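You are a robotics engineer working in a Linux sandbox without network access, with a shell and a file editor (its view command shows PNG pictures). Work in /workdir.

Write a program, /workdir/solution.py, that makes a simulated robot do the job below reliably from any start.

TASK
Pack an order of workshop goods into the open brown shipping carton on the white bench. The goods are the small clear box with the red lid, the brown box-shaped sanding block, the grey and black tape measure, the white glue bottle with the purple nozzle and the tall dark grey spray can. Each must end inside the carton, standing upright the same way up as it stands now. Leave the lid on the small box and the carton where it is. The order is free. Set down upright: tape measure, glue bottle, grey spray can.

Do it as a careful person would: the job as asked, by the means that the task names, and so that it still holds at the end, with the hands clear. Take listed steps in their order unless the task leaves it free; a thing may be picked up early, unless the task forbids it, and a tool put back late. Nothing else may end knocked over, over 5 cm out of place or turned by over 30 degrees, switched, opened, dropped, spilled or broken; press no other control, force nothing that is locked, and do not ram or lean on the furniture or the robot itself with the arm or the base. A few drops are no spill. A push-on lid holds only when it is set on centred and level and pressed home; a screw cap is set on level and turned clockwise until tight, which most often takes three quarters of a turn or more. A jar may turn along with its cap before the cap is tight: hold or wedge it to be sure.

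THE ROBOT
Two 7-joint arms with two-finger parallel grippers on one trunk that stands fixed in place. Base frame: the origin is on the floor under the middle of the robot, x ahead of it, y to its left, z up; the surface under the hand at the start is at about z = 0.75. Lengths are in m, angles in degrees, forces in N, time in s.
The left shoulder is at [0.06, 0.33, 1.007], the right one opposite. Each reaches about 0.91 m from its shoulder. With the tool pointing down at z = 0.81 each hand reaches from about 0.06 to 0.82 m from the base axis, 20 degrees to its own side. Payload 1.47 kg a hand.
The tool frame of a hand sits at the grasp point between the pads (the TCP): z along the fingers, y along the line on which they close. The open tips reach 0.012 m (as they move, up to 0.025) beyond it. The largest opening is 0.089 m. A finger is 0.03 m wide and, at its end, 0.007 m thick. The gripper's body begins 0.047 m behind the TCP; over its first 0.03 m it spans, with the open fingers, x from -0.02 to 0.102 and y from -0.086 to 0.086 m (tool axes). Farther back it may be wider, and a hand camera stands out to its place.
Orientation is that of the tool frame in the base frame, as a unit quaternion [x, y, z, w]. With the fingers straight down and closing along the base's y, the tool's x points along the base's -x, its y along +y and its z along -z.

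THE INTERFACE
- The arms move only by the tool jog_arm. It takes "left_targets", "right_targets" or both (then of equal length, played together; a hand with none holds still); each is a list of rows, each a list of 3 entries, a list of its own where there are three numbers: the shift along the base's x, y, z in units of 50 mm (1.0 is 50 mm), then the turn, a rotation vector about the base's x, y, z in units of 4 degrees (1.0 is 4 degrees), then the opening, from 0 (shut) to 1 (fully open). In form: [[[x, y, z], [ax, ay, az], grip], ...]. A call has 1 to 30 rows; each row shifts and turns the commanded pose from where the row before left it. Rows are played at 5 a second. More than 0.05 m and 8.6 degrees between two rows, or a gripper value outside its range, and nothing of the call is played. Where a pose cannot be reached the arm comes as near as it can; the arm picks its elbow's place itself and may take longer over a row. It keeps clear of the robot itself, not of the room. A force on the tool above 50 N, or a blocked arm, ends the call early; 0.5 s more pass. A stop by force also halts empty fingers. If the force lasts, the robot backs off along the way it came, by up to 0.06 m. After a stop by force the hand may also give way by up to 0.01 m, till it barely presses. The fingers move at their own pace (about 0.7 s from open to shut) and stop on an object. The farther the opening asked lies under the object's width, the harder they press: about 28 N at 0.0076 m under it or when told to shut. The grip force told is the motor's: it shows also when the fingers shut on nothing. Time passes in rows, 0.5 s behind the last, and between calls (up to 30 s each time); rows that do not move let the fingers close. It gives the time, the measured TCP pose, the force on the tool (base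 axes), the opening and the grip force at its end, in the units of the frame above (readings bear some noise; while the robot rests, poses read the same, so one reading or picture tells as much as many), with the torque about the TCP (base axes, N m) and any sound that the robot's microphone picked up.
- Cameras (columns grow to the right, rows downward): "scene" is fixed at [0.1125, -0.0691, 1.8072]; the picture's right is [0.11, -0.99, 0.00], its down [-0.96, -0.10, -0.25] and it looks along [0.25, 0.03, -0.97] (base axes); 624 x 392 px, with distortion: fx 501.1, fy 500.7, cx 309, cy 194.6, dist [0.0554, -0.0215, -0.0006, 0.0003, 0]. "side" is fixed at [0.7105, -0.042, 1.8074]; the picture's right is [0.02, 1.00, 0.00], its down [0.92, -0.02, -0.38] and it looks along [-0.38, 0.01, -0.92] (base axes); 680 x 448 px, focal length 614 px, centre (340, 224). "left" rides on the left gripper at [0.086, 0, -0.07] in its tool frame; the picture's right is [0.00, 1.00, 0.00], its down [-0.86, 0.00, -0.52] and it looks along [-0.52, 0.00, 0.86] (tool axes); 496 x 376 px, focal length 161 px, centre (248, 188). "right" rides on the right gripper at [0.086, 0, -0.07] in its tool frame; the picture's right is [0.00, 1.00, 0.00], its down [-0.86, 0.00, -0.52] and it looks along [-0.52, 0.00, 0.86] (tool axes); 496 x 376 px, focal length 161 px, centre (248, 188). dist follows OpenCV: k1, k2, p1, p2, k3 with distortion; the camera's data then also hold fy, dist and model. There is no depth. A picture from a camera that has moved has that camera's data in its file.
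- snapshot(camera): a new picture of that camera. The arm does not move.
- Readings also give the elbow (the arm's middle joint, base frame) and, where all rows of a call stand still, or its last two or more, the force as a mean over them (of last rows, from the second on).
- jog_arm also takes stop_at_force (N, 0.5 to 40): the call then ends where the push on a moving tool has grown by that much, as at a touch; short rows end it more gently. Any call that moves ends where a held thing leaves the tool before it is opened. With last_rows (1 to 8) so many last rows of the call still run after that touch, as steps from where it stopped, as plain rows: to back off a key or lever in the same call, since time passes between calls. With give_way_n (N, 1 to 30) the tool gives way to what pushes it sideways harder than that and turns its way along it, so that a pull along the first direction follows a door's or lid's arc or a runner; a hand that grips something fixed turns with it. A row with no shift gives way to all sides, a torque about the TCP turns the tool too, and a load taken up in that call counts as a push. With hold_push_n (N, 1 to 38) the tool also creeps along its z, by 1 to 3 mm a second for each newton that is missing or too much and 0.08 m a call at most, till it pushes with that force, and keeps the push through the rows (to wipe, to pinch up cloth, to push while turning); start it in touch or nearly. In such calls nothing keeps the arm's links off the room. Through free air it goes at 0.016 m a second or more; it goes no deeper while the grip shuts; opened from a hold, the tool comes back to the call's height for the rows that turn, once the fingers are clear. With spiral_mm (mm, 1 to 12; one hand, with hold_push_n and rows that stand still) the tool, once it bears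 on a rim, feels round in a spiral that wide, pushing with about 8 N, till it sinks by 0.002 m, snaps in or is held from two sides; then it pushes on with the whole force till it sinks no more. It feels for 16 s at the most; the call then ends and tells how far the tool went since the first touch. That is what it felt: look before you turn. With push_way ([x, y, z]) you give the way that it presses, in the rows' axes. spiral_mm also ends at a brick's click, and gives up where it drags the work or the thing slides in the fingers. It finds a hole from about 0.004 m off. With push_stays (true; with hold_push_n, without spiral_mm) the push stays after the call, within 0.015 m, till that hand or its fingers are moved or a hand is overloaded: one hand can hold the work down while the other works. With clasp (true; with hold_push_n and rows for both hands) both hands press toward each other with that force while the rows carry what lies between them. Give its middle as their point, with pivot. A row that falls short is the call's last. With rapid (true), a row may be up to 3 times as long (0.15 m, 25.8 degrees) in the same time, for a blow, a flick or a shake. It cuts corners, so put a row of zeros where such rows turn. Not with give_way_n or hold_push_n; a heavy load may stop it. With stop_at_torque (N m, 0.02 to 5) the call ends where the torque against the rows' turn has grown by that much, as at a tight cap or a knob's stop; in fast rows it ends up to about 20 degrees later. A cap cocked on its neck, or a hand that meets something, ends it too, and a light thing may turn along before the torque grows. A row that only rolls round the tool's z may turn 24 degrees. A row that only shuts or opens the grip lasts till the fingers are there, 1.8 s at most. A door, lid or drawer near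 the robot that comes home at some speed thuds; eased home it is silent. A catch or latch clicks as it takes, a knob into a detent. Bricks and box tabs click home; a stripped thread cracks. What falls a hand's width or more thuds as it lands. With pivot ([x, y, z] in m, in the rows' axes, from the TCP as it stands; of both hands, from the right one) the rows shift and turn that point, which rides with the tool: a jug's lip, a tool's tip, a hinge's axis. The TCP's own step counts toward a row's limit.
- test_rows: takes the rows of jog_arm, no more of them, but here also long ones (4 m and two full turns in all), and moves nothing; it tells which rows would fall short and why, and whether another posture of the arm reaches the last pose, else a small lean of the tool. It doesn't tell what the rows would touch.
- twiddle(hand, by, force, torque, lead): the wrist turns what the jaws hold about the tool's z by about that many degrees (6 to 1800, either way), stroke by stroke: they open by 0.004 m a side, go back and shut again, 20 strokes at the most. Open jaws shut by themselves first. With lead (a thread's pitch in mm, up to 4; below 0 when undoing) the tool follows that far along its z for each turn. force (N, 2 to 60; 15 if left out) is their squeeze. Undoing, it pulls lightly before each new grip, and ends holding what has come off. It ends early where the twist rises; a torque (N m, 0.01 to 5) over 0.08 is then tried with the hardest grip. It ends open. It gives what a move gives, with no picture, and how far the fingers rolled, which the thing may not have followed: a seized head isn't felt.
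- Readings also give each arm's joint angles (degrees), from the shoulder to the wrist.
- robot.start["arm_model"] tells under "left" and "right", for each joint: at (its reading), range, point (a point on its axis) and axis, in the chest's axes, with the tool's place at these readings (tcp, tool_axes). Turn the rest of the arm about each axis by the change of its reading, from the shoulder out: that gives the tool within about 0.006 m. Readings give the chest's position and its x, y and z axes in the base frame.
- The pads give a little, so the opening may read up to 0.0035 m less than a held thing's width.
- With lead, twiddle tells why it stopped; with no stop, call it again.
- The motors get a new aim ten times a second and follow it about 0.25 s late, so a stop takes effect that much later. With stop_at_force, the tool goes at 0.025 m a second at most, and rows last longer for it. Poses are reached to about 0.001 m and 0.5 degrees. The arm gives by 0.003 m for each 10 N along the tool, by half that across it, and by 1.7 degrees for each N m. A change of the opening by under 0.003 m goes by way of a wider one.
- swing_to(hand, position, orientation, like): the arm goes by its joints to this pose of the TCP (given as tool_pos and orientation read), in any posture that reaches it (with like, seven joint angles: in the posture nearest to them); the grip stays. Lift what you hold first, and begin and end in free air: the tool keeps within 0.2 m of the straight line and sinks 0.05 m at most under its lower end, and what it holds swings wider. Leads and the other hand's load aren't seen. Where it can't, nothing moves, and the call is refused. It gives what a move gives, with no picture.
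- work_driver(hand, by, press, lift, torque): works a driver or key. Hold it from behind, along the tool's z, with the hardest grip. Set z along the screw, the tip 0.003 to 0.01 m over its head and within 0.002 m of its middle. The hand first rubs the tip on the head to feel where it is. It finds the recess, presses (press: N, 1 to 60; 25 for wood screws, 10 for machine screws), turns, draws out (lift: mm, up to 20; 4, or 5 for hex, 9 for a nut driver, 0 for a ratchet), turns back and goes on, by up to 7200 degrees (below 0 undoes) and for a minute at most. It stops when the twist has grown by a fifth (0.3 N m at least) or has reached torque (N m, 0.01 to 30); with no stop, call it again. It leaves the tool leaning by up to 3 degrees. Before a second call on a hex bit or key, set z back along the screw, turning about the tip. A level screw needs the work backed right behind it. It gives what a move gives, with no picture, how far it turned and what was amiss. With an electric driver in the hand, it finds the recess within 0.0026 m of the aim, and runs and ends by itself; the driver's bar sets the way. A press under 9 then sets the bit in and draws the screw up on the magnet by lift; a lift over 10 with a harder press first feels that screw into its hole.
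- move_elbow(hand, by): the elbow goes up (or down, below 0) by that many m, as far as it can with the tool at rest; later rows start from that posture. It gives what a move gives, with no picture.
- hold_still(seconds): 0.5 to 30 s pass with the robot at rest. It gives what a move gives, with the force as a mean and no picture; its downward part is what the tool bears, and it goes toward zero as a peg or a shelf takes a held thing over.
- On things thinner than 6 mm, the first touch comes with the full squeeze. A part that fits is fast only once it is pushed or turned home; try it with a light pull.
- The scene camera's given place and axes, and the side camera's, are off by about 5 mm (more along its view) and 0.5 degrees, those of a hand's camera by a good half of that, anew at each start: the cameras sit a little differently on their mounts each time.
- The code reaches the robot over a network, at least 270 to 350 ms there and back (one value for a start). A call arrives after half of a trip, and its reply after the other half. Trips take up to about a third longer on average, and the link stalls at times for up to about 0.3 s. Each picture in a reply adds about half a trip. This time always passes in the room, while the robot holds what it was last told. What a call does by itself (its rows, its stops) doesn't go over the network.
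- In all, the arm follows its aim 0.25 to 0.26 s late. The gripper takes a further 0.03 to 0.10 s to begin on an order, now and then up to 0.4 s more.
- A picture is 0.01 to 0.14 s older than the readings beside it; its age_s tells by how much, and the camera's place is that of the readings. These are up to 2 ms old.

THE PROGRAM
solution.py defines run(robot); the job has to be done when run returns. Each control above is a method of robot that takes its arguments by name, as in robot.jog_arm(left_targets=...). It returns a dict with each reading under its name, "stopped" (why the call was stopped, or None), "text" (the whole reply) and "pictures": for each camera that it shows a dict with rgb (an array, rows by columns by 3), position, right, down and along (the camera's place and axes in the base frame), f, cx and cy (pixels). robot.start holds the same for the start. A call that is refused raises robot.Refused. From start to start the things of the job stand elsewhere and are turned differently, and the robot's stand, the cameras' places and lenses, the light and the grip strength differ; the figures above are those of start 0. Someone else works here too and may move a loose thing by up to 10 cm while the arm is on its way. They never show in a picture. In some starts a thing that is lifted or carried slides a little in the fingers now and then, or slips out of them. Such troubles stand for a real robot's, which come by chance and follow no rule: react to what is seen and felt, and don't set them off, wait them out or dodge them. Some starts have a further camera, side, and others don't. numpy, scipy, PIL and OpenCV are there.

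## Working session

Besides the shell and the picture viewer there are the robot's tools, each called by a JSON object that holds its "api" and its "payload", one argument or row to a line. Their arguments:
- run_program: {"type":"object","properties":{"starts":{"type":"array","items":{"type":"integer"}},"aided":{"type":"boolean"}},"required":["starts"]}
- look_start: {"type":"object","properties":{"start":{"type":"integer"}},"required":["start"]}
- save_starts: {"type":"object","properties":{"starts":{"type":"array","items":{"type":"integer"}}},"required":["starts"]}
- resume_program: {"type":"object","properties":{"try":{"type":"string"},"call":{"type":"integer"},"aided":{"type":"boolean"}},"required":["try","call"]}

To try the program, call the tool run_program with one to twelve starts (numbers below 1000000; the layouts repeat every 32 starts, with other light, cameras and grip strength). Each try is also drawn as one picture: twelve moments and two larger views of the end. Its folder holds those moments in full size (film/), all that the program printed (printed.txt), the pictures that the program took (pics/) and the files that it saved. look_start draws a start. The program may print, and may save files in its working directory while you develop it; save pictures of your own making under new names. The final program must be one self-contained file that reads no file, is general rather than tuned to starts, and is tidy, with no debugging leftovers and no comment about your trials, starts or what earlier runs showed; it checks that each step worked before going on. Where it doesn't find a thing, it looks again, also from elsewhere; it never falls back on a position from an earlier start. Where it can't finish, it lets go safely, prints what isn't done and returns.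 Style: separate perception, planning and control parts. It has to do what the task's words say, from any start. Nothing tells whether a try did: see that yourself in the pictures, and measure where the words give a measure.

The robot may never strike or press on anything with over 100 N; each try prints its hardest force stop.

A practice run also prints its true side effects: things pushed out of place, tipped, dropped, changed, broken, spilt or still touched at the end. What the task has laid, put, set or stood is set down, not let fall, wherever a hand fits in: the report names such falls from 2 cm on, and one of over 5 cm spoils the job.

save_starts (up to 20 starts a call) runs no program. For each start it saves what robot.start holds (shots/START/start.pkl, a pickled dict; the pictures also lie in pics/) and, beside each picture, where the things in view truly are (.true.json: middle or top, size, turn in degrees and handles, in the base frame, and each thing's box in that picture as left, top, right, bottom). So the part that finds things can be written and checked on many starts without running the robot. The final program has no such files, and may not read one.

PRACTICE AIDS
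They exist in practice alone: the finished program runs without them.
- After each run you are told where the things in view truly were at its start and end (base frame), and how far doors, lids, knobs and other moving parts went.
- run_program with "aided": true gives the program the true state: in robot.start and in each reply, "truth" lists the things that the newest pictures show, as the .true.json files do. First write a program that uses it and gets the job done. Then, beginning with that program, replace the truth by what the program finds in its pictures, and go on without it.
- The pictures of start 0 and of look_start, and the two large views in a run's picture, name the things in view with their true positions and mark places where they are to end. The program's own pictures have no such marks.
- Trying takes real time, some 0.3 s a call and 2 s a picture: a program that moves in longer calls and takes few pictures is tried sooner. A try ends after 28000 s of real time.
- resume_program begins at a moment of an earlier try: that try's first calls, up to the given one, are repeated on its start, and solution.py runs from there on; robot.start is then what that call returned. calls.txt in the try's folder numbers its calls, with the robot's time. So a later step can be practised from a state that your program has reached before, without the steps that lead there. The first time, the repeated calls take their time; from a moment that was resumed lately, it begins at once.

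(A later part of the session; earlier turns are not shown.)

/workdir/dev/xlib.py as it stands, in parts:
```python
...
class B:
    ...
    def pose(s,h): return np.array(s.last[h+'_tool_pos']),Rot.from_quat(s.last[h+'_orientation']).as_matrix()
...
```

View /workdir/tmp/g.png

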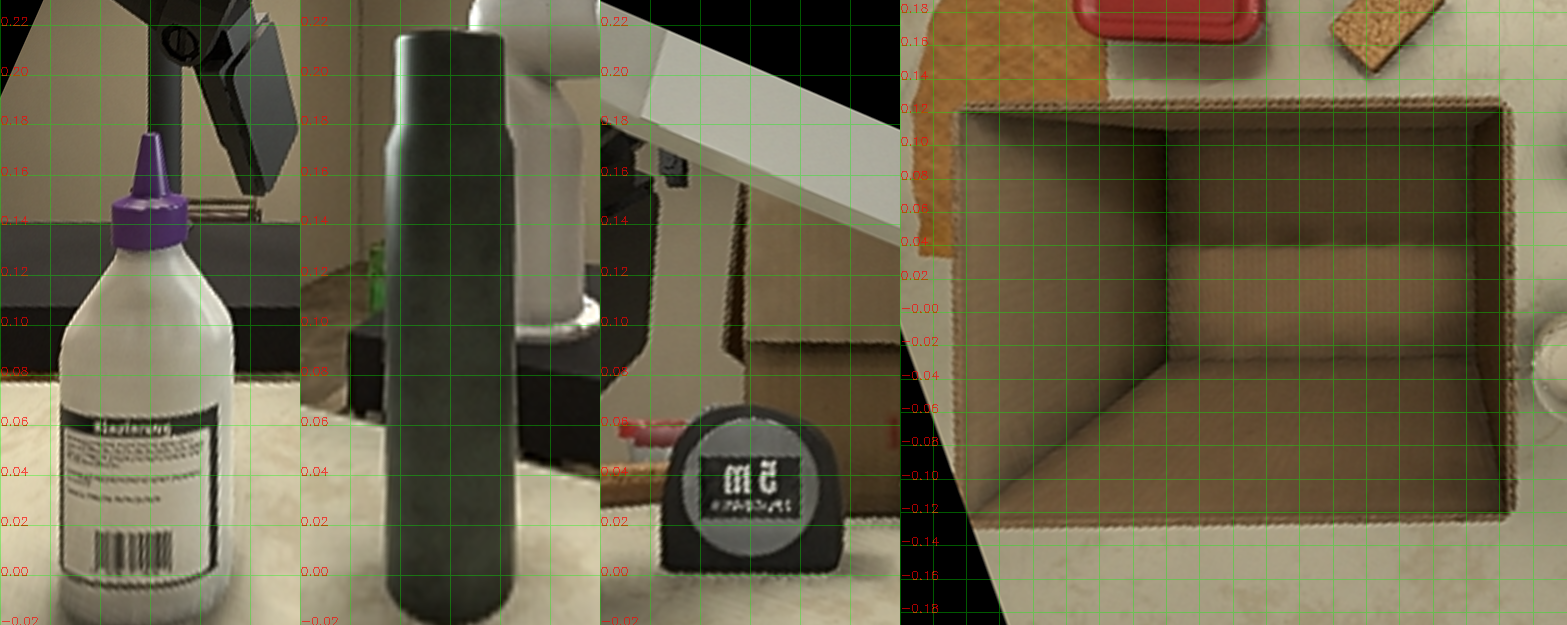

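```bash
mkdir -p /workdir/src; cd /workdir/src; cat > 10_model.py <<'E'
"""Pack five workshop goods upright into the open carton.

Parts: models (things and robot), perception (shapes fitted to pictures), planning (grips, places
and paths with clearance), control (guarded motions) and the job that ties them together.
Lengths are in m and angles in radians, all in the robot's base frame.
"""
from dataclasses import dataclass, replace

import cv2
import numpy as np
from scipy.spatial.transform import Rotation

# ======================================================================================
# Models
# ======================================================================================

BENCH_Z = 0.75
HANDS = ("left", "right")
MAX_OPENING = 0.089
UP = np.array([0.0, 0.0, 1.0])


def rot_z(angle):
    c, s = np.cos(angle), np.sin(angle)
    o = np.zeros_like(c)
    return np.stack([np.stack([c, -s, o], -1), np.stack([s, c, o], -1), np.stack([o, o, o + 1], -1)], -2)


def rot_y(angle):
    c, s = np.cos(angle), np.sin(angle)
    o = np.zeros_like(c)
    return np.stack([np.stack([c, o, s], -1), np.stack([o, o + 1, o], -1), np.stack([-s, o, c], -1)], -2)


def unit(v):
    return v / np.maximum(np.linalg.norm(v, axis=-1, keepdims=True), 1e-9)


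def dot(a, b):
    return (a * b).sum(-1)


def wrap(angle, period=2 * np.pi):
    return (angle + period / 2) % period - period / 2


def ring(half_x, half_y, radius, z, per_corner=4):
    """Points round a level rectangle with rounded corners."""
    points = []
    for k, (sx, sy) in enumerate([(1, 1), (-1, 1), (-1, -1), (1, -1)]):
        for a in np.linspace(k * np.pi / 2, (k + 1) * np.pi / 2, per_corner):
            points.append([sx * (half_x - radius) + radius * np.cos(a),
                           sy * (half_y - radius) + radius * np.sin(a), z])
    return np.array(points)


@dataclass(frozen=True)
class Prism:
    """An upright prism with rounded edges in a thing's own frame (origin: the middle of its foot)."""
    half_x: float
    half_y: float
    radius: float
    bottom: float
    top: float

    def side_distance(self, p):
        qx = np.abs(p[..., 0]) - (self.half_x - self.radius)
        qy = np.abs(p[..., 1]) - (self.half_y - self.radius)
        return np.hypot(np.maximum(qx, 0), np.maximum(qy, 0)) + np.minimum(np.maximum(qx, qy), 0) - self.radius

    def capped(self, side, p):
        cap = np.maximum(p[..., 2] - self.top, self.bottom - p[..., 2])
        return np.hypot(np.maximum(side, 0), np.maximum(cap, 0)) + np.minimum(np.maximum(side, cap), 0)

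    def distance(self, p):
        return self.capped(self.side_distance(p), p)

    def balls(self, size=0.008):
        """Balls (x, y, z, radius) that line the prism's sides."""
        size = min(size, self.half_y, (self.top - self.bottom) / 2)
        levels = np.linspace(self.bottom + size, self.top - size, int((self.top - self.bottom) / 0.05) + 2)
        outline = ring(self.half_x - size, self.half_y - size, max(self.radius - size, 0), 0, 3)
        outline = np.unique(np.vstack([outline, (outline + np.roll(outline, 1, 0))[::3] / 2]).round(4), axis=0)
        return np.array([[x, y, z, size] for z in levels for x, y, _ in outline])


class CartonWalls(Prism):
    """The walls round a carton's inside; the flaps hang down outside and flare."""

    def distance(self, p):
        thickness = np.clip(0.007 + 0.15 * (self.top - p[..., 2]), 0.007, 0.025)
        inside = self.side_distance(p)
        return self.capped(np.maximum(-inside, inside - thickness), p)


@dataclass(frozen=True)
class Grip:
    """How the hand holds a thing, in that thing's own frame."""
    point: tuple       # the TCP
    heading: float     # where the tool's x (the camera's side) points, seen from above
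    lean: float        # how far the fingers lean from straight down toward that heading
    width: float       # what lies between the pads
    opening: float     # the opening on the way there
    push: tuple = (0.0, 0.0, 0.0)  # how far the closing fingers shift the thing


@dataclass(frozen=True)
class Kind:
    label: str
    solids: tuple
    grips: tuple = ()

    @property
    def height(self):
        return max(s.top for s in self.solids)

    def balls(self):
        return np.vstack([s.balls() for s in self.solids])


def grips(z, width, opening, headings, leans):
    return tuple(Grip((0.0, 0.0, z), np.radians(h), np.radians(lean), width, opening)
                 for lean in leans for h in headings)


# The box's lid is wider than the hand opens, so it is held by the latch tab at one of its ends:
# the closing fingers slide along the lid's corners until they lie on the tab's two edges.
TAB_GRIPS = tuple(Grip((end * 0.088, 0.0, 0.06), heading, 0.0, 0.05, MAX_OPENING, (-end * 0.005, 0.0, 0.0))
                  for end in (1, -1) for heading in (0.0, np.pi))
ALL_ROUND = range(0, 360, 15)

KINDS = {
    "box": Kind("small box with the red lid", (Prism(0.085, 0.049, 0.03, 0, 0.068),), TAB_GRIPS),
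    "block": Kind("sanding block", (Prism(0.055, 0.031, 0.003, 0, 0.03),),
                  grips(0.028, 0.062, MAX_OPENING, (0, 180), (0, 15))),
    "tape": Kind("tape measure", (Prism(0.036, 0.016, 0.004, 0, 0.067),),
                 grips(0.048, 0.032, 0.06, (0, 180), (0, 15, 30))),
    "glue": Kind("glue bottle", (Prism(0.033, 0.021, 0.016, 0, 0.118), Prism(0.015, 0.015, 0.015, 0.118, 0.175)),
                 grips(0.155, 0.03, 0.064, ALL_ROUND, (0, 15, 30))),
    "can": Kind("spray can", (Prism(0.026, 0.026, 0.026, 0, 0.215),),
                grips(0.182, 0.052, 0.085, ALL_ROUND, (0, 15, 30))),
    "carton": Kind("carton", (CartonWalls(0.161, 0.121, 0.0, 0, 0.22),)),
}
GOODS = ("box", "block", "tape", "glue", "can")  # low things first: the hand then passes over them
CARTON_FLOOR = 0.006


@dataclass(frozen=True, eq=False)
class Thing:
    """A thing at a place: the origin and the axes of its own frame."""
    name: str
    origin: np.ndarray
    axes: np.ndarray

    @property
    def kind(self):
        return KINDS[self.name]

    @property
    def yaw(self):
        return np.arctan2(self.axes[1, 0], self.axes[0, 0])

    @property
    def middle(self):
        return self.to_world(UP * self.kind.height / 2)

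    @property
    def upright(self):
        return self.axes[2, 2] > 0.97

    def to_world(self, points):
        return np.asarray(points) @ self.axes.T + self.origin

    def to_own(self, points):
        return (points - self.origin) @ self.axes

    def distance(self, points):
        own = self.to_own(points)
        return np.min([s.distance(own) for s in self.kind.solids], axis=0)


def standing(name, x, y, z, yaw):
    return Thing(name, np.array([x, y, z], float), rot_z(yaw))


def lies_in(carton, points):
    return carton.kind.solids[0].side_distance(carton.to_own(points)) < 0


# A tool pose is an array (x, y, z, heading, lean): the fingers always close on a level line.

def tool_axes(poses):
    poses = np.asarray(poses)
    return rot_z(poses[..., 3]) @ rot_y(-poses[..., 4]) @ np.diag([1.0, -1.0, -1.0])


def finger_reach(opening):
    """How far the fingertips stand beyond the TCP; they swing on an arc."""
    return np.sqrt(0.055 ** 2 - (opening / 2 - 0.009) ** 2) - 0.03


def hand_balls(opening):
    """Balls (x, y, z, radius) that cover the gripper and its camera, in the tool frame."""
    tip, half = finger_reach(opening), opening / 2
    balls = [[0.091, 0, -0.08, 0.022], [0.062, 0, -0.107, 0.01], [0, 0, -0.07, 0.027],
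             [0, 0, -0.17, 0.04], [0, 0, -0.21, 0.04], [0, 0, -0.25, 0.04]]
    for s in (1, -1):
        knuckle = np.array([0, s * (half + 0.006), tip - 0.047, 0.013])
        joint = np.array([0, s * (0.04 + 0.38 * opening), tip - 0.076, 0.013])
        balls += [knuckle, (knuckle + joint) / 2, joint, [0, s * 0.026, -0.07, 0.027], [0, s * 0.02, -0.1, 0.033],
                  [0, s * 0.012, -0.135, 0.038], [0, s * 0.047, -0.163, 0.012]]
        for x in (-1, 1):
            balls += [[x * 0.011, s * (half + 0.004), tip - 0.004, 0.004],
                      [x * 0.009, s * (half + 0.006), tip - 0.022, 0.006], [x * 0.017, s * 0.043, -0.055, 0.009]]
    return np.array(balls)


class ArmModel:
    """Kinematics of one arm with its elbow upright over the line from shoulder to wrist."""

    def __init__(self, start, hand):
        model = start["arm_model"][hand]
        chest_axes, chest = np.array(start["chest axes"]), np.array(start["chest position"])
        self.points = np.array(model["point"] + [model["tcp"]]) @ chest_axes + chest
        self.joint_axes = unit(np.array(model["axis"]) @ chest_axes)
        self.read_at = np.radians(model["at"])
        self.limits = np.radians(model["range"])
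        self.sign = np.sign(self.joint_axes[0, 2])
        straight = self.joint_points(np.zeros(7))
        self.shoulder = straight[1]
        self.upper, self.fore, self.hand = np.diff(straight[[1, 3, 5, 7]], axis=0)[:, [0, 2]]
        self.span = np.hypot(*self.upper) + np.hypot(*self.fore)

    def joint_points(self, joints):
        """A point on each joint's axis, and the TCP."""
        points, axes = self.points.copy(), self.joint_axes.copy()
        for i, turn in enumerate(joints - self.read_at):
            rotation = Rotation.from_rotvec(axes[i] * turn)
            points[i:] = rotation.apply(points[i:] - points[i]) + points[i]
            axes[i:] = rotation.apply(axes[i:])
        return points

    def solve(self, poses):
        """For tool poses: the joint angles, the wrist's place and the forearm's direction."""
        axes = tool_axes(poses)
        x, z = axes[..., 0], axes[..., 2]
        behind = poses[..., :3] - self.hand[1] * z - self.shoulder
        a, b = np.hypot(*self.upper), np.hypot(*self.fore)
        forearm = unit(behind * [1, 1, 0])
        for _ in range(5):
            outward = unit(forearm - dot(forearm, z)[..., None] * z)
            wrist = behind + self.hand[0] * outward
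            reach = np.clip(np.linalg.norm(wrist, axis=-1), 0.1, self.span - 1e-6)
            azimuth = np.arctan2(wrist[..., 1], wrist[..., 0])
            slope = np.arctan2(np.hypot(wrist[..., 0], wrist[..., 1]), wrist[..., 2])
            pitch = slope - np.arccos((a * a + reach ** 2 - b * b) / (2 * a * reach)) - np.arctan2(*self.upper)
            fore_pitch = slope + np.arccos((b * b + reach ** 2 - a * a) / (2 * b * reach)) - np.arctan2(*self.fore)
            frame = rot_z(azimuth) @ rot_y(fore_pitch)
            forearm = frame[..., 2]
        joints = np.stack([self.sign * azimuth, pitch, 0 * pitch, fore_pitch - pitch,
                           self.sign * np.arctan2(dot(z, frame[..., 1]), dot(z, frame[..., 0])),
                           np.arccos(np.clip(dot(z, forearm), -1, 1)),
                           self.sign * np.arctan2(dot(x, np.cross(z, outward)), dot(x, outward))], -1)
        return joints, wrist + self.shoulder, forearm
E
cat > 30_plan.py <<'E'


# ======================================================================================
# Planning
# ======================================================================================

TRAVEL_Z = BENCH_Z + 0.25   # what travels keeps above this, over the carton and the can
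STRETCH_SPARE = 0.014       # the arm never straightens by more than its span less this
AMPLE = 0.025               # more clearance than this is no better
LEAST = 0.003               # less clearance than this is not tried
COLUMN_STEPS = np.array([0.0, 0.12, 0.3, 0.5, 0.7, 0.86, 1.0])


@dataclass(frozen=True, eq=False)
class Move:
    """The hand's way between travel height (last pose) and a thing at rest (first pose)."""
    hand: str
    thing: Thing
    grip: Grip
    column: np.ndarray
    room: float


def grip_pose(thing, grip):
    return np.r_[thing.to_world(grip.point), thing.yaw + grip.heading, grip.lean]


def in_hand(name, grip):
    """The held thing in the tool frame."""
    axes = tool_axes([0, 0, 0, grip.heading, grip.lean]).T
    return Thing(name, axes @ np.subtract(grip.push, grip.point), axes)


def carried(held, pose):
    axes = tool_axes(pose)
    return Thing(held.name, axes @ held.origin + pose[:3], axes @ held.axes)


def release_opening(grip):
    return min(grip.width + 0.02, MAX_OPENING)


def place_balls(poses, balls):
    centres = np.einsum("...ij,kj->...ki", tool_axes(poses), balls[:, :3]) + poses[..., None, :3]
    return np.concatenate([centres, np.broadcast_to(balls[:, 3:], centres.shape[:-1] + (1,))], -1)


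def load_balls(held):
    balls = held.kind.balls()
    return np.c_[held.to_world(balls[:, :3]), balls[:, 3]]


def room_for(balls, obstacles):
    """The least distance of each set of balls (last two axes) from the obstacles."""
    room = np.full(balls.shape[:-2], 1.0)
    for obstacle in obstacles:
        room = np.minimum(room, (obstacle.distance(balls[..., :3]) - balls[..., 3]).min(-1))
    return room


class Planner:
    def __init__(self, arms):
        self.arms = arms

    def within_reach(self, hand, poses):
        """The poses, drawn in toward the shoulder as far as the arm needs at their height."""
        arm, poses = self.arms[hand], poses.copy()
        for _ in range(3):
            wrist = arm.solve(poses)[1] - arm.shoulder
            allowed = np.sqrt(np.maximum((arm.span - STRETCH_SPARE) ** 2 - wrist[..., 2] ** 2, 0))
            excess = np.maximum(np.hypot(wrist[..., 0], wrist[..., 1]) - allowed, 0)
            poses[..., :2] -= excess[..., None] * unit(wrist[..., :2])
        return poses

    def arm_balls(self, hand, poses, opening):
        """Balls over hand, wrist and forearm, and whether the arm takes these poses with ease."""
        arm = self.arms[hand]
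        joints, wrist, forearm = arm.solve(poses)
        across = unit(np.cross(forearm, tool_axes(poses)[..., 2]))
        links = [(wrist, 0.043), (wrist + 0.045 * across, 0.04), (wrist - 0.045 * across, 0.04),
                 (0.5 * (wrist + poses[..., :3] - 0.19 * tool_axes(poses)[..., 2]), 0.04)]
        links += [(wrist - back * forearm, 0.048) for back in (0.05, 0.1, 0.15, 0.2)]
        links = np.stack([np.concatenate([c, np.full(c.shape[:-1] + (1,), r)], -1) for c, r in links], -2)
        balls = np.concatenate([place_balls(poses, hand_balls(opening)), links], -2)
        spare = np.radians(12)
        easy = ((joints > arm.limits[:, 0] + spare) & (joints < arm.limits[:, 1] - spare)).all(-1)
        easy &= (joints[..., 3] < np.radians(158)) & (joints[..., 5] > np.radians(20))
        easy &= np.abs(joints[..., 4]) < np.radians(100)
        easy &= np.linalg.norm(wrist - arm.shoulder, axis=-1) < arm.span - STRETCH_SPARE + 0.003
        easy &= (balls[..., :-4, 0] - balls[..., :-4, 3]).min(-1) > arm.shoulder[0] + 0.075
        return balls, easy

    def columns(self, hand, poses, held):
        """Ways up from these poses to where the held thing is at travel height."""
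        load = place_balls(poses, load_balls(held))
        rise = TRAVEL_Z - (load[..., 2] - load[..., 3]).min(-1)
        columns = np.repeat(poses[:, None], len(COLUMN_STEPS), 1)
        columns[..., 2] += rise[:, None] * COLUMN_STEPS
        columns[:, 2:] = self.within_reach(hand, columns[:, 2:])
        return columns

    def swept(self, hand, columns, held, opening):
        """For each column: the balls that arm and load sweep, and whether the arm can follow it."""
        balls, easy = self.arm_balls(hand, columns, opening)
        balls = np.concatenate([balls, place_balls(columns, load_balls(held))], -2)
        return balls.reshape(len(columns), -1, 4).astype(np.float32), easy.all(-1)

    def picks(self, hand, thing, obstacles):
        """The ways to pick a thing up, the best first."""
        moves = []
        for grip in thing.kind.grips:
            held = in_hand(thing.name, grip)
            column = self.columns(hand, grip_pose(thing, grip)[None], held)
            balls, easy = self.swept(hand, column, held, grip.opening)
            room = min(room_for(balls, obstacles)[0], AMPLE)
            if easy[0] and room > LEAST:
                moves.append(Move(hand, thing, grip, column[0], room))
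        return sorted(moves, key=lambda m: -pick_merit(m))

    def places(self, hand, name, grip, spots, obstacles):
        """The ways to stand a held thing on spots (x, y, z, yaw), with the balls that each sweeps."""
        held = in_hand(name, grip)
        offset = rot_z(spots[:, 3]) @ np.subtract(grip.point, grip.push)
        poses = np.c_[spots[:, :3] + offset, spots[:, 3] + grip.heading, np.full(len(spots), grip.lean)]
        balls, easy = self.swept(hand, poses[:, None], held, release_opening(grip))
        keep = easy & (room_for(balls, obstacles) > LEAST)
        if not keep.any():
            return []
        columns = self.columns(hand, poses[keep], held)
        balls, easy = self.swept(hand, columns, held, release_opening(grip))
        rooms = np.minimum(room_for(balls, obstacles), AMPLE)
        return [(Move(hand, standing(name, *spot), grip, column, room), swept)
                for spot, column, room, swept, ok in zip(spots[keep], columns, rooms, balls, easy)
                if ok and room > LEAST]

    def carton_places(self, hand, name, grips, carton, obstacles, count=160):
        """A varied choice of ways to stand a thing in the carton."""
        walls = carton.kind.solids[0]
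        xs, ys, turns = np.meshgrid(np.linspace(-1, 1, 19) * (walls.half_x - 0.035),
                                    np.linspace(-1, 1, 15) * (walls.half_y - 0.035),
                                    np.radians(range(0, 360, 30 if name in ("glue", "can") else 15)))
        feet = carton.to_world(np.c_[xs.ravel(), ys.ravel(), np.full(xs.size, CARTON_FLOOR)])
        found = []
        for grip in grips:
            spots = np.c_[feet, carton.yaw + turns.ravel() - grip.heading]
            found += self.places(hand, name, grip, spots, [carton] + obstacles)
        found.sort(key=lambda f: -place_merit(f[0]))
        for cell in (0.016, 0.024, 0.032, 0.045, 0.06):
            varied = {}
            for move, swept in found:
                turn = 0 if name in ("glue", "can") else round(2 * wrap(move.thing.yaw - carton.yaw, np.pi))
                varied.setdefault((*np.round(move.thing.origin[:2] / cell), turn), (move, swept))
            if len(varied) <= count:
                break
        return list(varied.values())

    def packing(self, hand, choices, carton, obstacles, beam=400):
        """Places for things, in order, so that each one and the hand keep clear of the earlier ones.

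        choices is a list of (name, grips). If not all fit, as many as do are returned.
        """
        options = []
        plans, merits = np.zeros((1, 0), int), np.zeros((1, 0))
        for name, grips in choices:
            found = self.carton_places(hand, name, grips, carton, obstacles)
            if not found:
                break
            swept = np.array([balls for _, balls in found])
            rooms = np.tile([move.room for move, _ in found], (len(plans), 1))
            for earlier, chosen in zip(options, plans.T):
                low = swept[:, (swept[..., 2] - swept[..., 3]).min(0) < BENCH_Z + earlier[0].thing.kind.height + 0.04]
                gaps = {i: room_for(low, [earlier[i].thing]) for i in set(chosen)}
                rooms = np.minimum(rooms, [gaps[i] for i in chosen])
            merit = rooms + [place_merit(move) - move.room for move, _ in found]
            total = merits.sum(1)[:, None] + merit + 3 * np.minimum(merits.min(1, initial=1)[:, None], merit)
            total = np.where(rooms > LEAST, total, -np.inf)
            total += np.random.default_rng(0).uniform(0, 0.002, total.shape)
            best = np.argsort(-total, axis=None)[:beam]
            rows, columns = np.unravel_index(best[np.isfinite(total.ravel()[best])], total.shape)
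            if not len(rows):
                break
            options.append([move for move, _ in found])
            plans, merits = np.c_[plans[rows], columns], np.c_[merits[rows], merit[rows, columns]]
        return [option[i] for option, i in zip(options, plans[0])]

    def route(self, hand, start, goal):
        """Poses from start to goal, level at the greater height, turning the way the wrist allows."""
        arm, best = self.arms[hand], None
        for extra in (0, -2 * np.pi, 2 * np.pi):
            end = np.r_[goal[:3], start[3] + wrap(goal[3] - start[3]) + extra, goal[4]]
            poses = np.linspace(start, end, 25)
            poses[1:-1] = self.within_reach(hand, poses[1:-1])
            roll = np.abs(np.unwrap(arm.solve(poses)[0][:, 6])).max()
            if best is None or roll < best[0] - 0.1:
                best = roll, poses
        return best[1]


def pick_merit(move):
    """Clearance, less a little for a leaning hand, a slanted lift or the camera on the far side."""
    slant = np.linalg.norm(move.column[-1, :2] - move.column[0, :2])
    return move.room - 0.003 * abs(move.grip.lean) - 0.03 * slant - 0.001 * np.cos(move.column[0, 3])


def place_merit(move):
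    slant = np.linalg.norm(move.column[-1, :2] - move.column[0, :2])
    return move.room - 0.003 * abs(move.grip.lean) - 0.03 * slant
E
cd ..; cat > dev/tplan.py <<'E'
import pickle,json,glob,time,sys
for f in ('10_model','30_plan'): exec(open(f'/workdir/src/{f}.py').read())
NM={'peg box':'box','sanding block':'block','tape measure':'tape','glue bottle':'glue','grey primer can':'can','carton':'carton','lid':'box'}
def truth(s):
    W={}
    for f in glob.glob(f'/workdir/shots/{s}/pics/*.true.json'):
        for t in json.load(open(f))['things']:
            if t['name'] in NM:
                c=t.get('centre',t.get('top'));W[NM[t['name']]]=standing(NM[t['name']],c[0],c[1],0.75,np.radians(t['yaw']))
    return W
def classes(gs):
    d={}
    for g in gs: d.setdefault((round(g.lean,3),tuple(np.round(rot_z(-g.heading)@np.array(g.point),4)+0)),g)
    return list(d.values())
if __name__=='__main__':
  for s in sys.argv[1:]:
    st=pickle.load(open(f'/workdir/shots/{s}/start.pkl','rb'));W=truth(s)
    P=Planner({h:ArmModel(st,h) for h in HANDS});t0=time.time()
    ch=[];rem=list(GOODS);txt=''
    for n in GOODS:
        rem.remove(n)
        pk=P.picks('right',W[n],[W[k] for k in rem]+[W['carton']])
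        txt+=f' {n}:{len(pk)}'+(f'({pk[0].room*1000:.0f})' if pk else '')
        ch.append((n,classes([m.grip for m in pk] or KINDS[n].grips)))
    pl=P.packing('right',ch,W['carton'],[])
    print(s,txt,'|',[(f'{m.room*1000:.0f}',int(np.degrees(m.grip.lean))) for m in pl],
      [round(1000*room_for(P.swept('right',m.column[None],in_hand(m.thing.name,m.grip),release_opening(m.grip))[0],[k.thing for k in pl[:i]])[0]) for i,m in enumerate(pl)][1:],'%.1fs'%(time.time()-t0),flush=True)
E
python3 dev/tplan.py 0 4 11 16 20 27 28
```

```text
0  box:0 block:4(25) tape:5(22) glue:62(25) can:44(25) | [('18', 0), ('10', 0), ('18', 0), ('25', 29), ('22', 14)] [16, 13, 23, 18] 4.1s
4  box:0 block:1(22) tape:0 glue:0 can:60(25) | [('10', 0), ('14', 0), ('18', 0), ('15', 14), ('25', 0)] [18, 25, 16, 20] 3.6s
11  box:2(25) block:0 tape:5(25) glue:55(25) can:61(25) | [('9', 0), ('17', 14), ('14', 0), ('20', 29), ('16', 0)] [18, 25, 17, 19] 3.1s
16  box:2(25) block:1(16) tape:4(25) glue:14(25) can:9(25) | [('10', 0), ('17', 0), ('18', 0), ('25', 29), ('24', 14)] [15, 24, 19, 14] 2.7s
20  box:0 block:1(4) tape:0 glue:49(25) can:11(25) | [('9', 0), ('11', 14), ('10', 29), ('12', 29), ('21', 29)] [11, 17, 16, 14] 2.7s
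27  box:0 block:4(25) tape:5(25) glue:6(25) can:58(25) | [('18', 0), ('8', 0), ('7', 0), ('25', 29), ('15', 14)] [18, 24, 21, 22] 2.4s
28  box:0 block:4(25) tape:5(25) glue:56(25) can:59(25) | [('9', 0), ('25', 0), ('14', 14), ('14', 29), ('8', 14)] [29, 9, 13, 11] 2.8s
```

```bash
cd /workdir; cat > tmp/t.py <<'E'
import sys;sys.path.insert(0,'dev')
from tplan import *
np.set_printoptions(precision=3,suppress=True,linewidth=200)
for s,n in ((0,'box'),(4,'tape'),(20,'tape'),(11,'block')):
  st=pickle.load(open(f'/workdir/shots/{s}/start.pkl','rb'));W=truth(s)
  P=Planner({h:ArmModel(st,h) for h in HANDS})
  for g in KINDS[n].grips:
    held=in_hand(n,g);col=P.columns('right',grip_pose(W[n],g)[None],held)
    b,e=P.arm_balls('right',col,g.opening);q=P.arms['right'].solve(col)[0]
    sw,_=P.swept('right',col,held,g.opening)
    print(s,n,col[0,0],e[0]*1,np.degrees(q[0,0]).round(),{k:round(1000*room_for(sw,[W[k]])[0]) for k in W if k!=n and room_for(sw,[W[k]])[0]<0.03})
E
python3 tmp/t.py
```

```text
0 box [ 0.35  -0.428  0.81  -1.571  0.   ] [0 0 1 1 1 1 1] [-19. -14.  -0. 161.   0.  32.  71.] {}
0 box [ 0.35  -0.428  0.81   1.571  0.   ] [0 0 1 1 1 1 1] [ -19.  -14.   -0.  161.    0.   32. -109.] {}
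0 box [ 0.35  -0.252  0.81  -1.571  0.   ] [0 0 1 1 1 1 1] [ 15. -15.  -0. 163.   0.  33. 105.] {'carton': 16}
0 box [ 0.35  -0.252  0.81   1.571  0.   ] [0 0 1 1 1 1 1] [ 15. -15.  -0. 163.   0.  33. -75.] {'carton': 16}
4 tape [0.542 0.134 0.798 0.681 0.   ] [1 1 1 1 1 1 1] [44. 50.  0. 70.  0. 59.  5.] {'carton': -12}
4 tape [0.542 0.134 0.798 3.822 0.   ] [0 0 0 0 0 0 0] [  44.   50.    0.   70.    0.   59. -175.] {'carton': -12}
4 tape [0.542 0.134 0.798 0.681 0.262] [1 1 1 1 1 1 1] [44. 40.  0. 93. -3. 32.  7.] {'carton': -22, 'can': 18}
4 tape [0.542 0.134 0.798 3.822 0.262] [0 0 0 0 0 0 0] [  43.   75.    0.   23.    1.   96. -176.] {'carton': -18}
4 tape [0.542 0.134 0.798 0.681 0.524] [0 0 0 1 1 1 1] [ 44.  37.   0. 107. -25.   6.  11.] {'carton': -31, 'can': -41}
4 tape [0.542 0.134 0.798 3.822 0.524] [0 0 0 0 0 0 0] [  43.   76.    0.   23.    2.  110. -176.] {'carton': -33, 'can': 0}
20 tape [0.478 0.114 0.798 3.142 0.   ] [1 1 1 1 1 1 1] [  47.   38.    0.   92.    0.   50. -133.] {'block': 14, 'glue': -28}
20 tape [0.478 0.114 0.798 6.283 0.   ] [1 1 1 1 1 1 1] [47. 38.  0. 92.  0. 50. 47.] {'block': 14, 'glue': -28}
20 tape [0.478 0.114 0.798 3.142 0.262] [1 1 1 1 1 1 1] [  43.   47.    0.   75.   11.   69. -142.] {'block': 13, 'glue': -19}
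20 tape [0.478 0.114 0.798 6.283 0.262] [1 1 1 1 1 1 1] [ 49.  33.   0. 104. -20.  35.  65.] {'block': 15, 'glue': -30}
20 tape [0.478 0.114 0.798 3.142 0.524] [1 1 1 1 1 1 1] [  39.   62.    0.   49.   18.   92. -144.] {'block': 14, 'glue': -10}
20 tape [0.478 0.114 0.798 6.283 0.524] [1 1 1 1 1 1 1] [ 51.  31.   0. 109. -52.  30.  94.] {'block': 16, 'glue': -30}
11 block [ 0.33  -0.204  0.778  3.124  0.   ] [0 0 0 1 1 1 1] [  25.   -8.   -0.  164.    0.   24. -154.] {'box': 23, 'tape': 9}
11 block [ 0.33  -0.204  0.778  6.266  0.   ] [0 0 0 1 1 1 1] [ 25.  -8.  -0. 164.   0.  24.  26.] {'box': 23, 'tape': 9}
11 block [ 0.33  -0.204  0.778  3.124  0.262] [0 0 1 1 1 1 1] [  22.   -0.   -0.  152.    9.   43. -164.] {'box': 22, 'tape': 6}
11 block [ 0.33  -0.204  0.778  6.266  0.262] [0 0 0 0 0 1 1] [ 27. -12.  -0. 174. -58.   8.  43.] {'box': 24, 'tape': 10}
```

```bash
cd /workdir; python3 - <<'E'
import re
p='src/10_model.py';s=open(p).read()
s=s.replace('''    push: tuple = (0.0, 0.0, 0.0)  # how far the closing fingers shift the thing
''','''    push: tuple = (0.0, 0.0, 0.0)  # how far the closing fingers shift the thing
    askew: float = 0.0             # how far they turn it
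    cost: float = 0.0              # how much clearance a plainer grip is worth
''')
s=s.replace('''def grips(z, width, opening, headings, leans):
    return tuple(Grip((0.0, 0.0, z), np.radians(h), np.radians(lean), width, opening)
                 for lean in leans for h in headings)
''','''def grips(z, width, opening, headings, leans, shifts=(0,), skews=(0,)):
    return tuple(Grip((shift, 0.0, z), np.radians(heading), np.radians(lean), width, opening, askew=np.radians(skew),
                      cost=0.00005 * lean + 0.25 * abs(shift) + 0.0004 * abs(skew))
                 for skew in skews for shift in shifts for lean in leans for heading in headings)
''')
s=s.replace("grips(0.028, 0.062, MAX_OPENING, (0, 180), (0, 15))","grips(0.028, 0.062, MAX_OPENING, (0, 180), (0, 15), (0, -0.025, 0.025), (0, -12, 12))")
s=s.replace("grips(0.048, 0.032, 0.06, (0, 180), (0, 15, 30))","grips(0.048, 0.032, 0.06, (0, 180), (0, 15, 30), (0, -0.015, 0.015), (0, -20, 20))")
open(p,'w').write(s)
p='src/30_plan.py';s=open(p).read()
s=s.replace("thing.yaw + grip.heading, grip.lean]","thing.yaw + grip.heading + grip.askew, grip.lean]")
s=s.replace("np.radians(12)","np.radians(8)").replace("np.radians(158)","np.radians(168)").replace("np.radians(20))","np.radians(15))")
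s=s.replace("move.room - 0.003 * abs(move.grip.lean)","move.room - move.grip.cost")
open(p,'w').write(s)
E
cat > tmp/t.py <<'E'
import sys;sys.path.insert(0,'dev')
from tplan import *
ims=[]
for s in sys.argv[1:]:
    st=pickle.load(open(f'/workdir/shots/{s}/start.pkl','rb'));W=truth(s)
    P=Planner({h:ArmModel(st,h) for h in HANDS});t0=time.time()
    ch=[(n,classes([g for g in KINDS[n].grips if g.askew==0 and (g.point[0]==0 or n=='box')])) for n in GOODS]
    pl=P.packing('right',ch,W['carton'],[])
    im=np.full((400,400,3),255,np.uint8);c=W['carton'].origin
    px=lambda p:((np.asarray(p)[...,:2]-c[:2])[...,::-1]*-900+200).astype(np.int32)
    for t in [W['carton']]+[m.thing for m in pl]:
        so=t.kind.solids[0];cv2.polylines(im,[px(t.to_world(ring(so.half_x,so.half_y,so.radius,0)))],True,(0,0,0),2)
    tx=[]
    for i,m in enumerate(pl):
        col=[(0,0,255),(0,140,255),(0,160,0),(200,0,200),(255,100,0)][i]
        b,_=P.arm_balls('right',m.column[0],release_opening(m.grip))
        cv2.polylines(im,[cv2.convexHull(px(b[b[:,2]-b[:,3]<0.97][:,:2]))],True,col,1)
        sw=P.swept('right',m.column[None],in_hand(m.thing.name,m.grip),release_opening(m.grip))[0]
        tx.append('%d/%d'%(m.room*1000,min(99,1000*room_for(sw,[k.thing for k in pl[:i]])[0])))
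        cv2.line(im,px(m.column[0]),px(m.column[-1]),col,3)
    cv2.putText(im,s+' '+' '.join(tx),(5,15),0,0.5,(0,0,0),1);ims.append(im)
cv2.imwrite('tmp/g.png',np.vstack([np.hstack(ims[:4]),np.hstack(ims[4:])]))
E
python3 tmp/t.py 0 4 11 16 17 20 27 28
```

```text
(no output)
```

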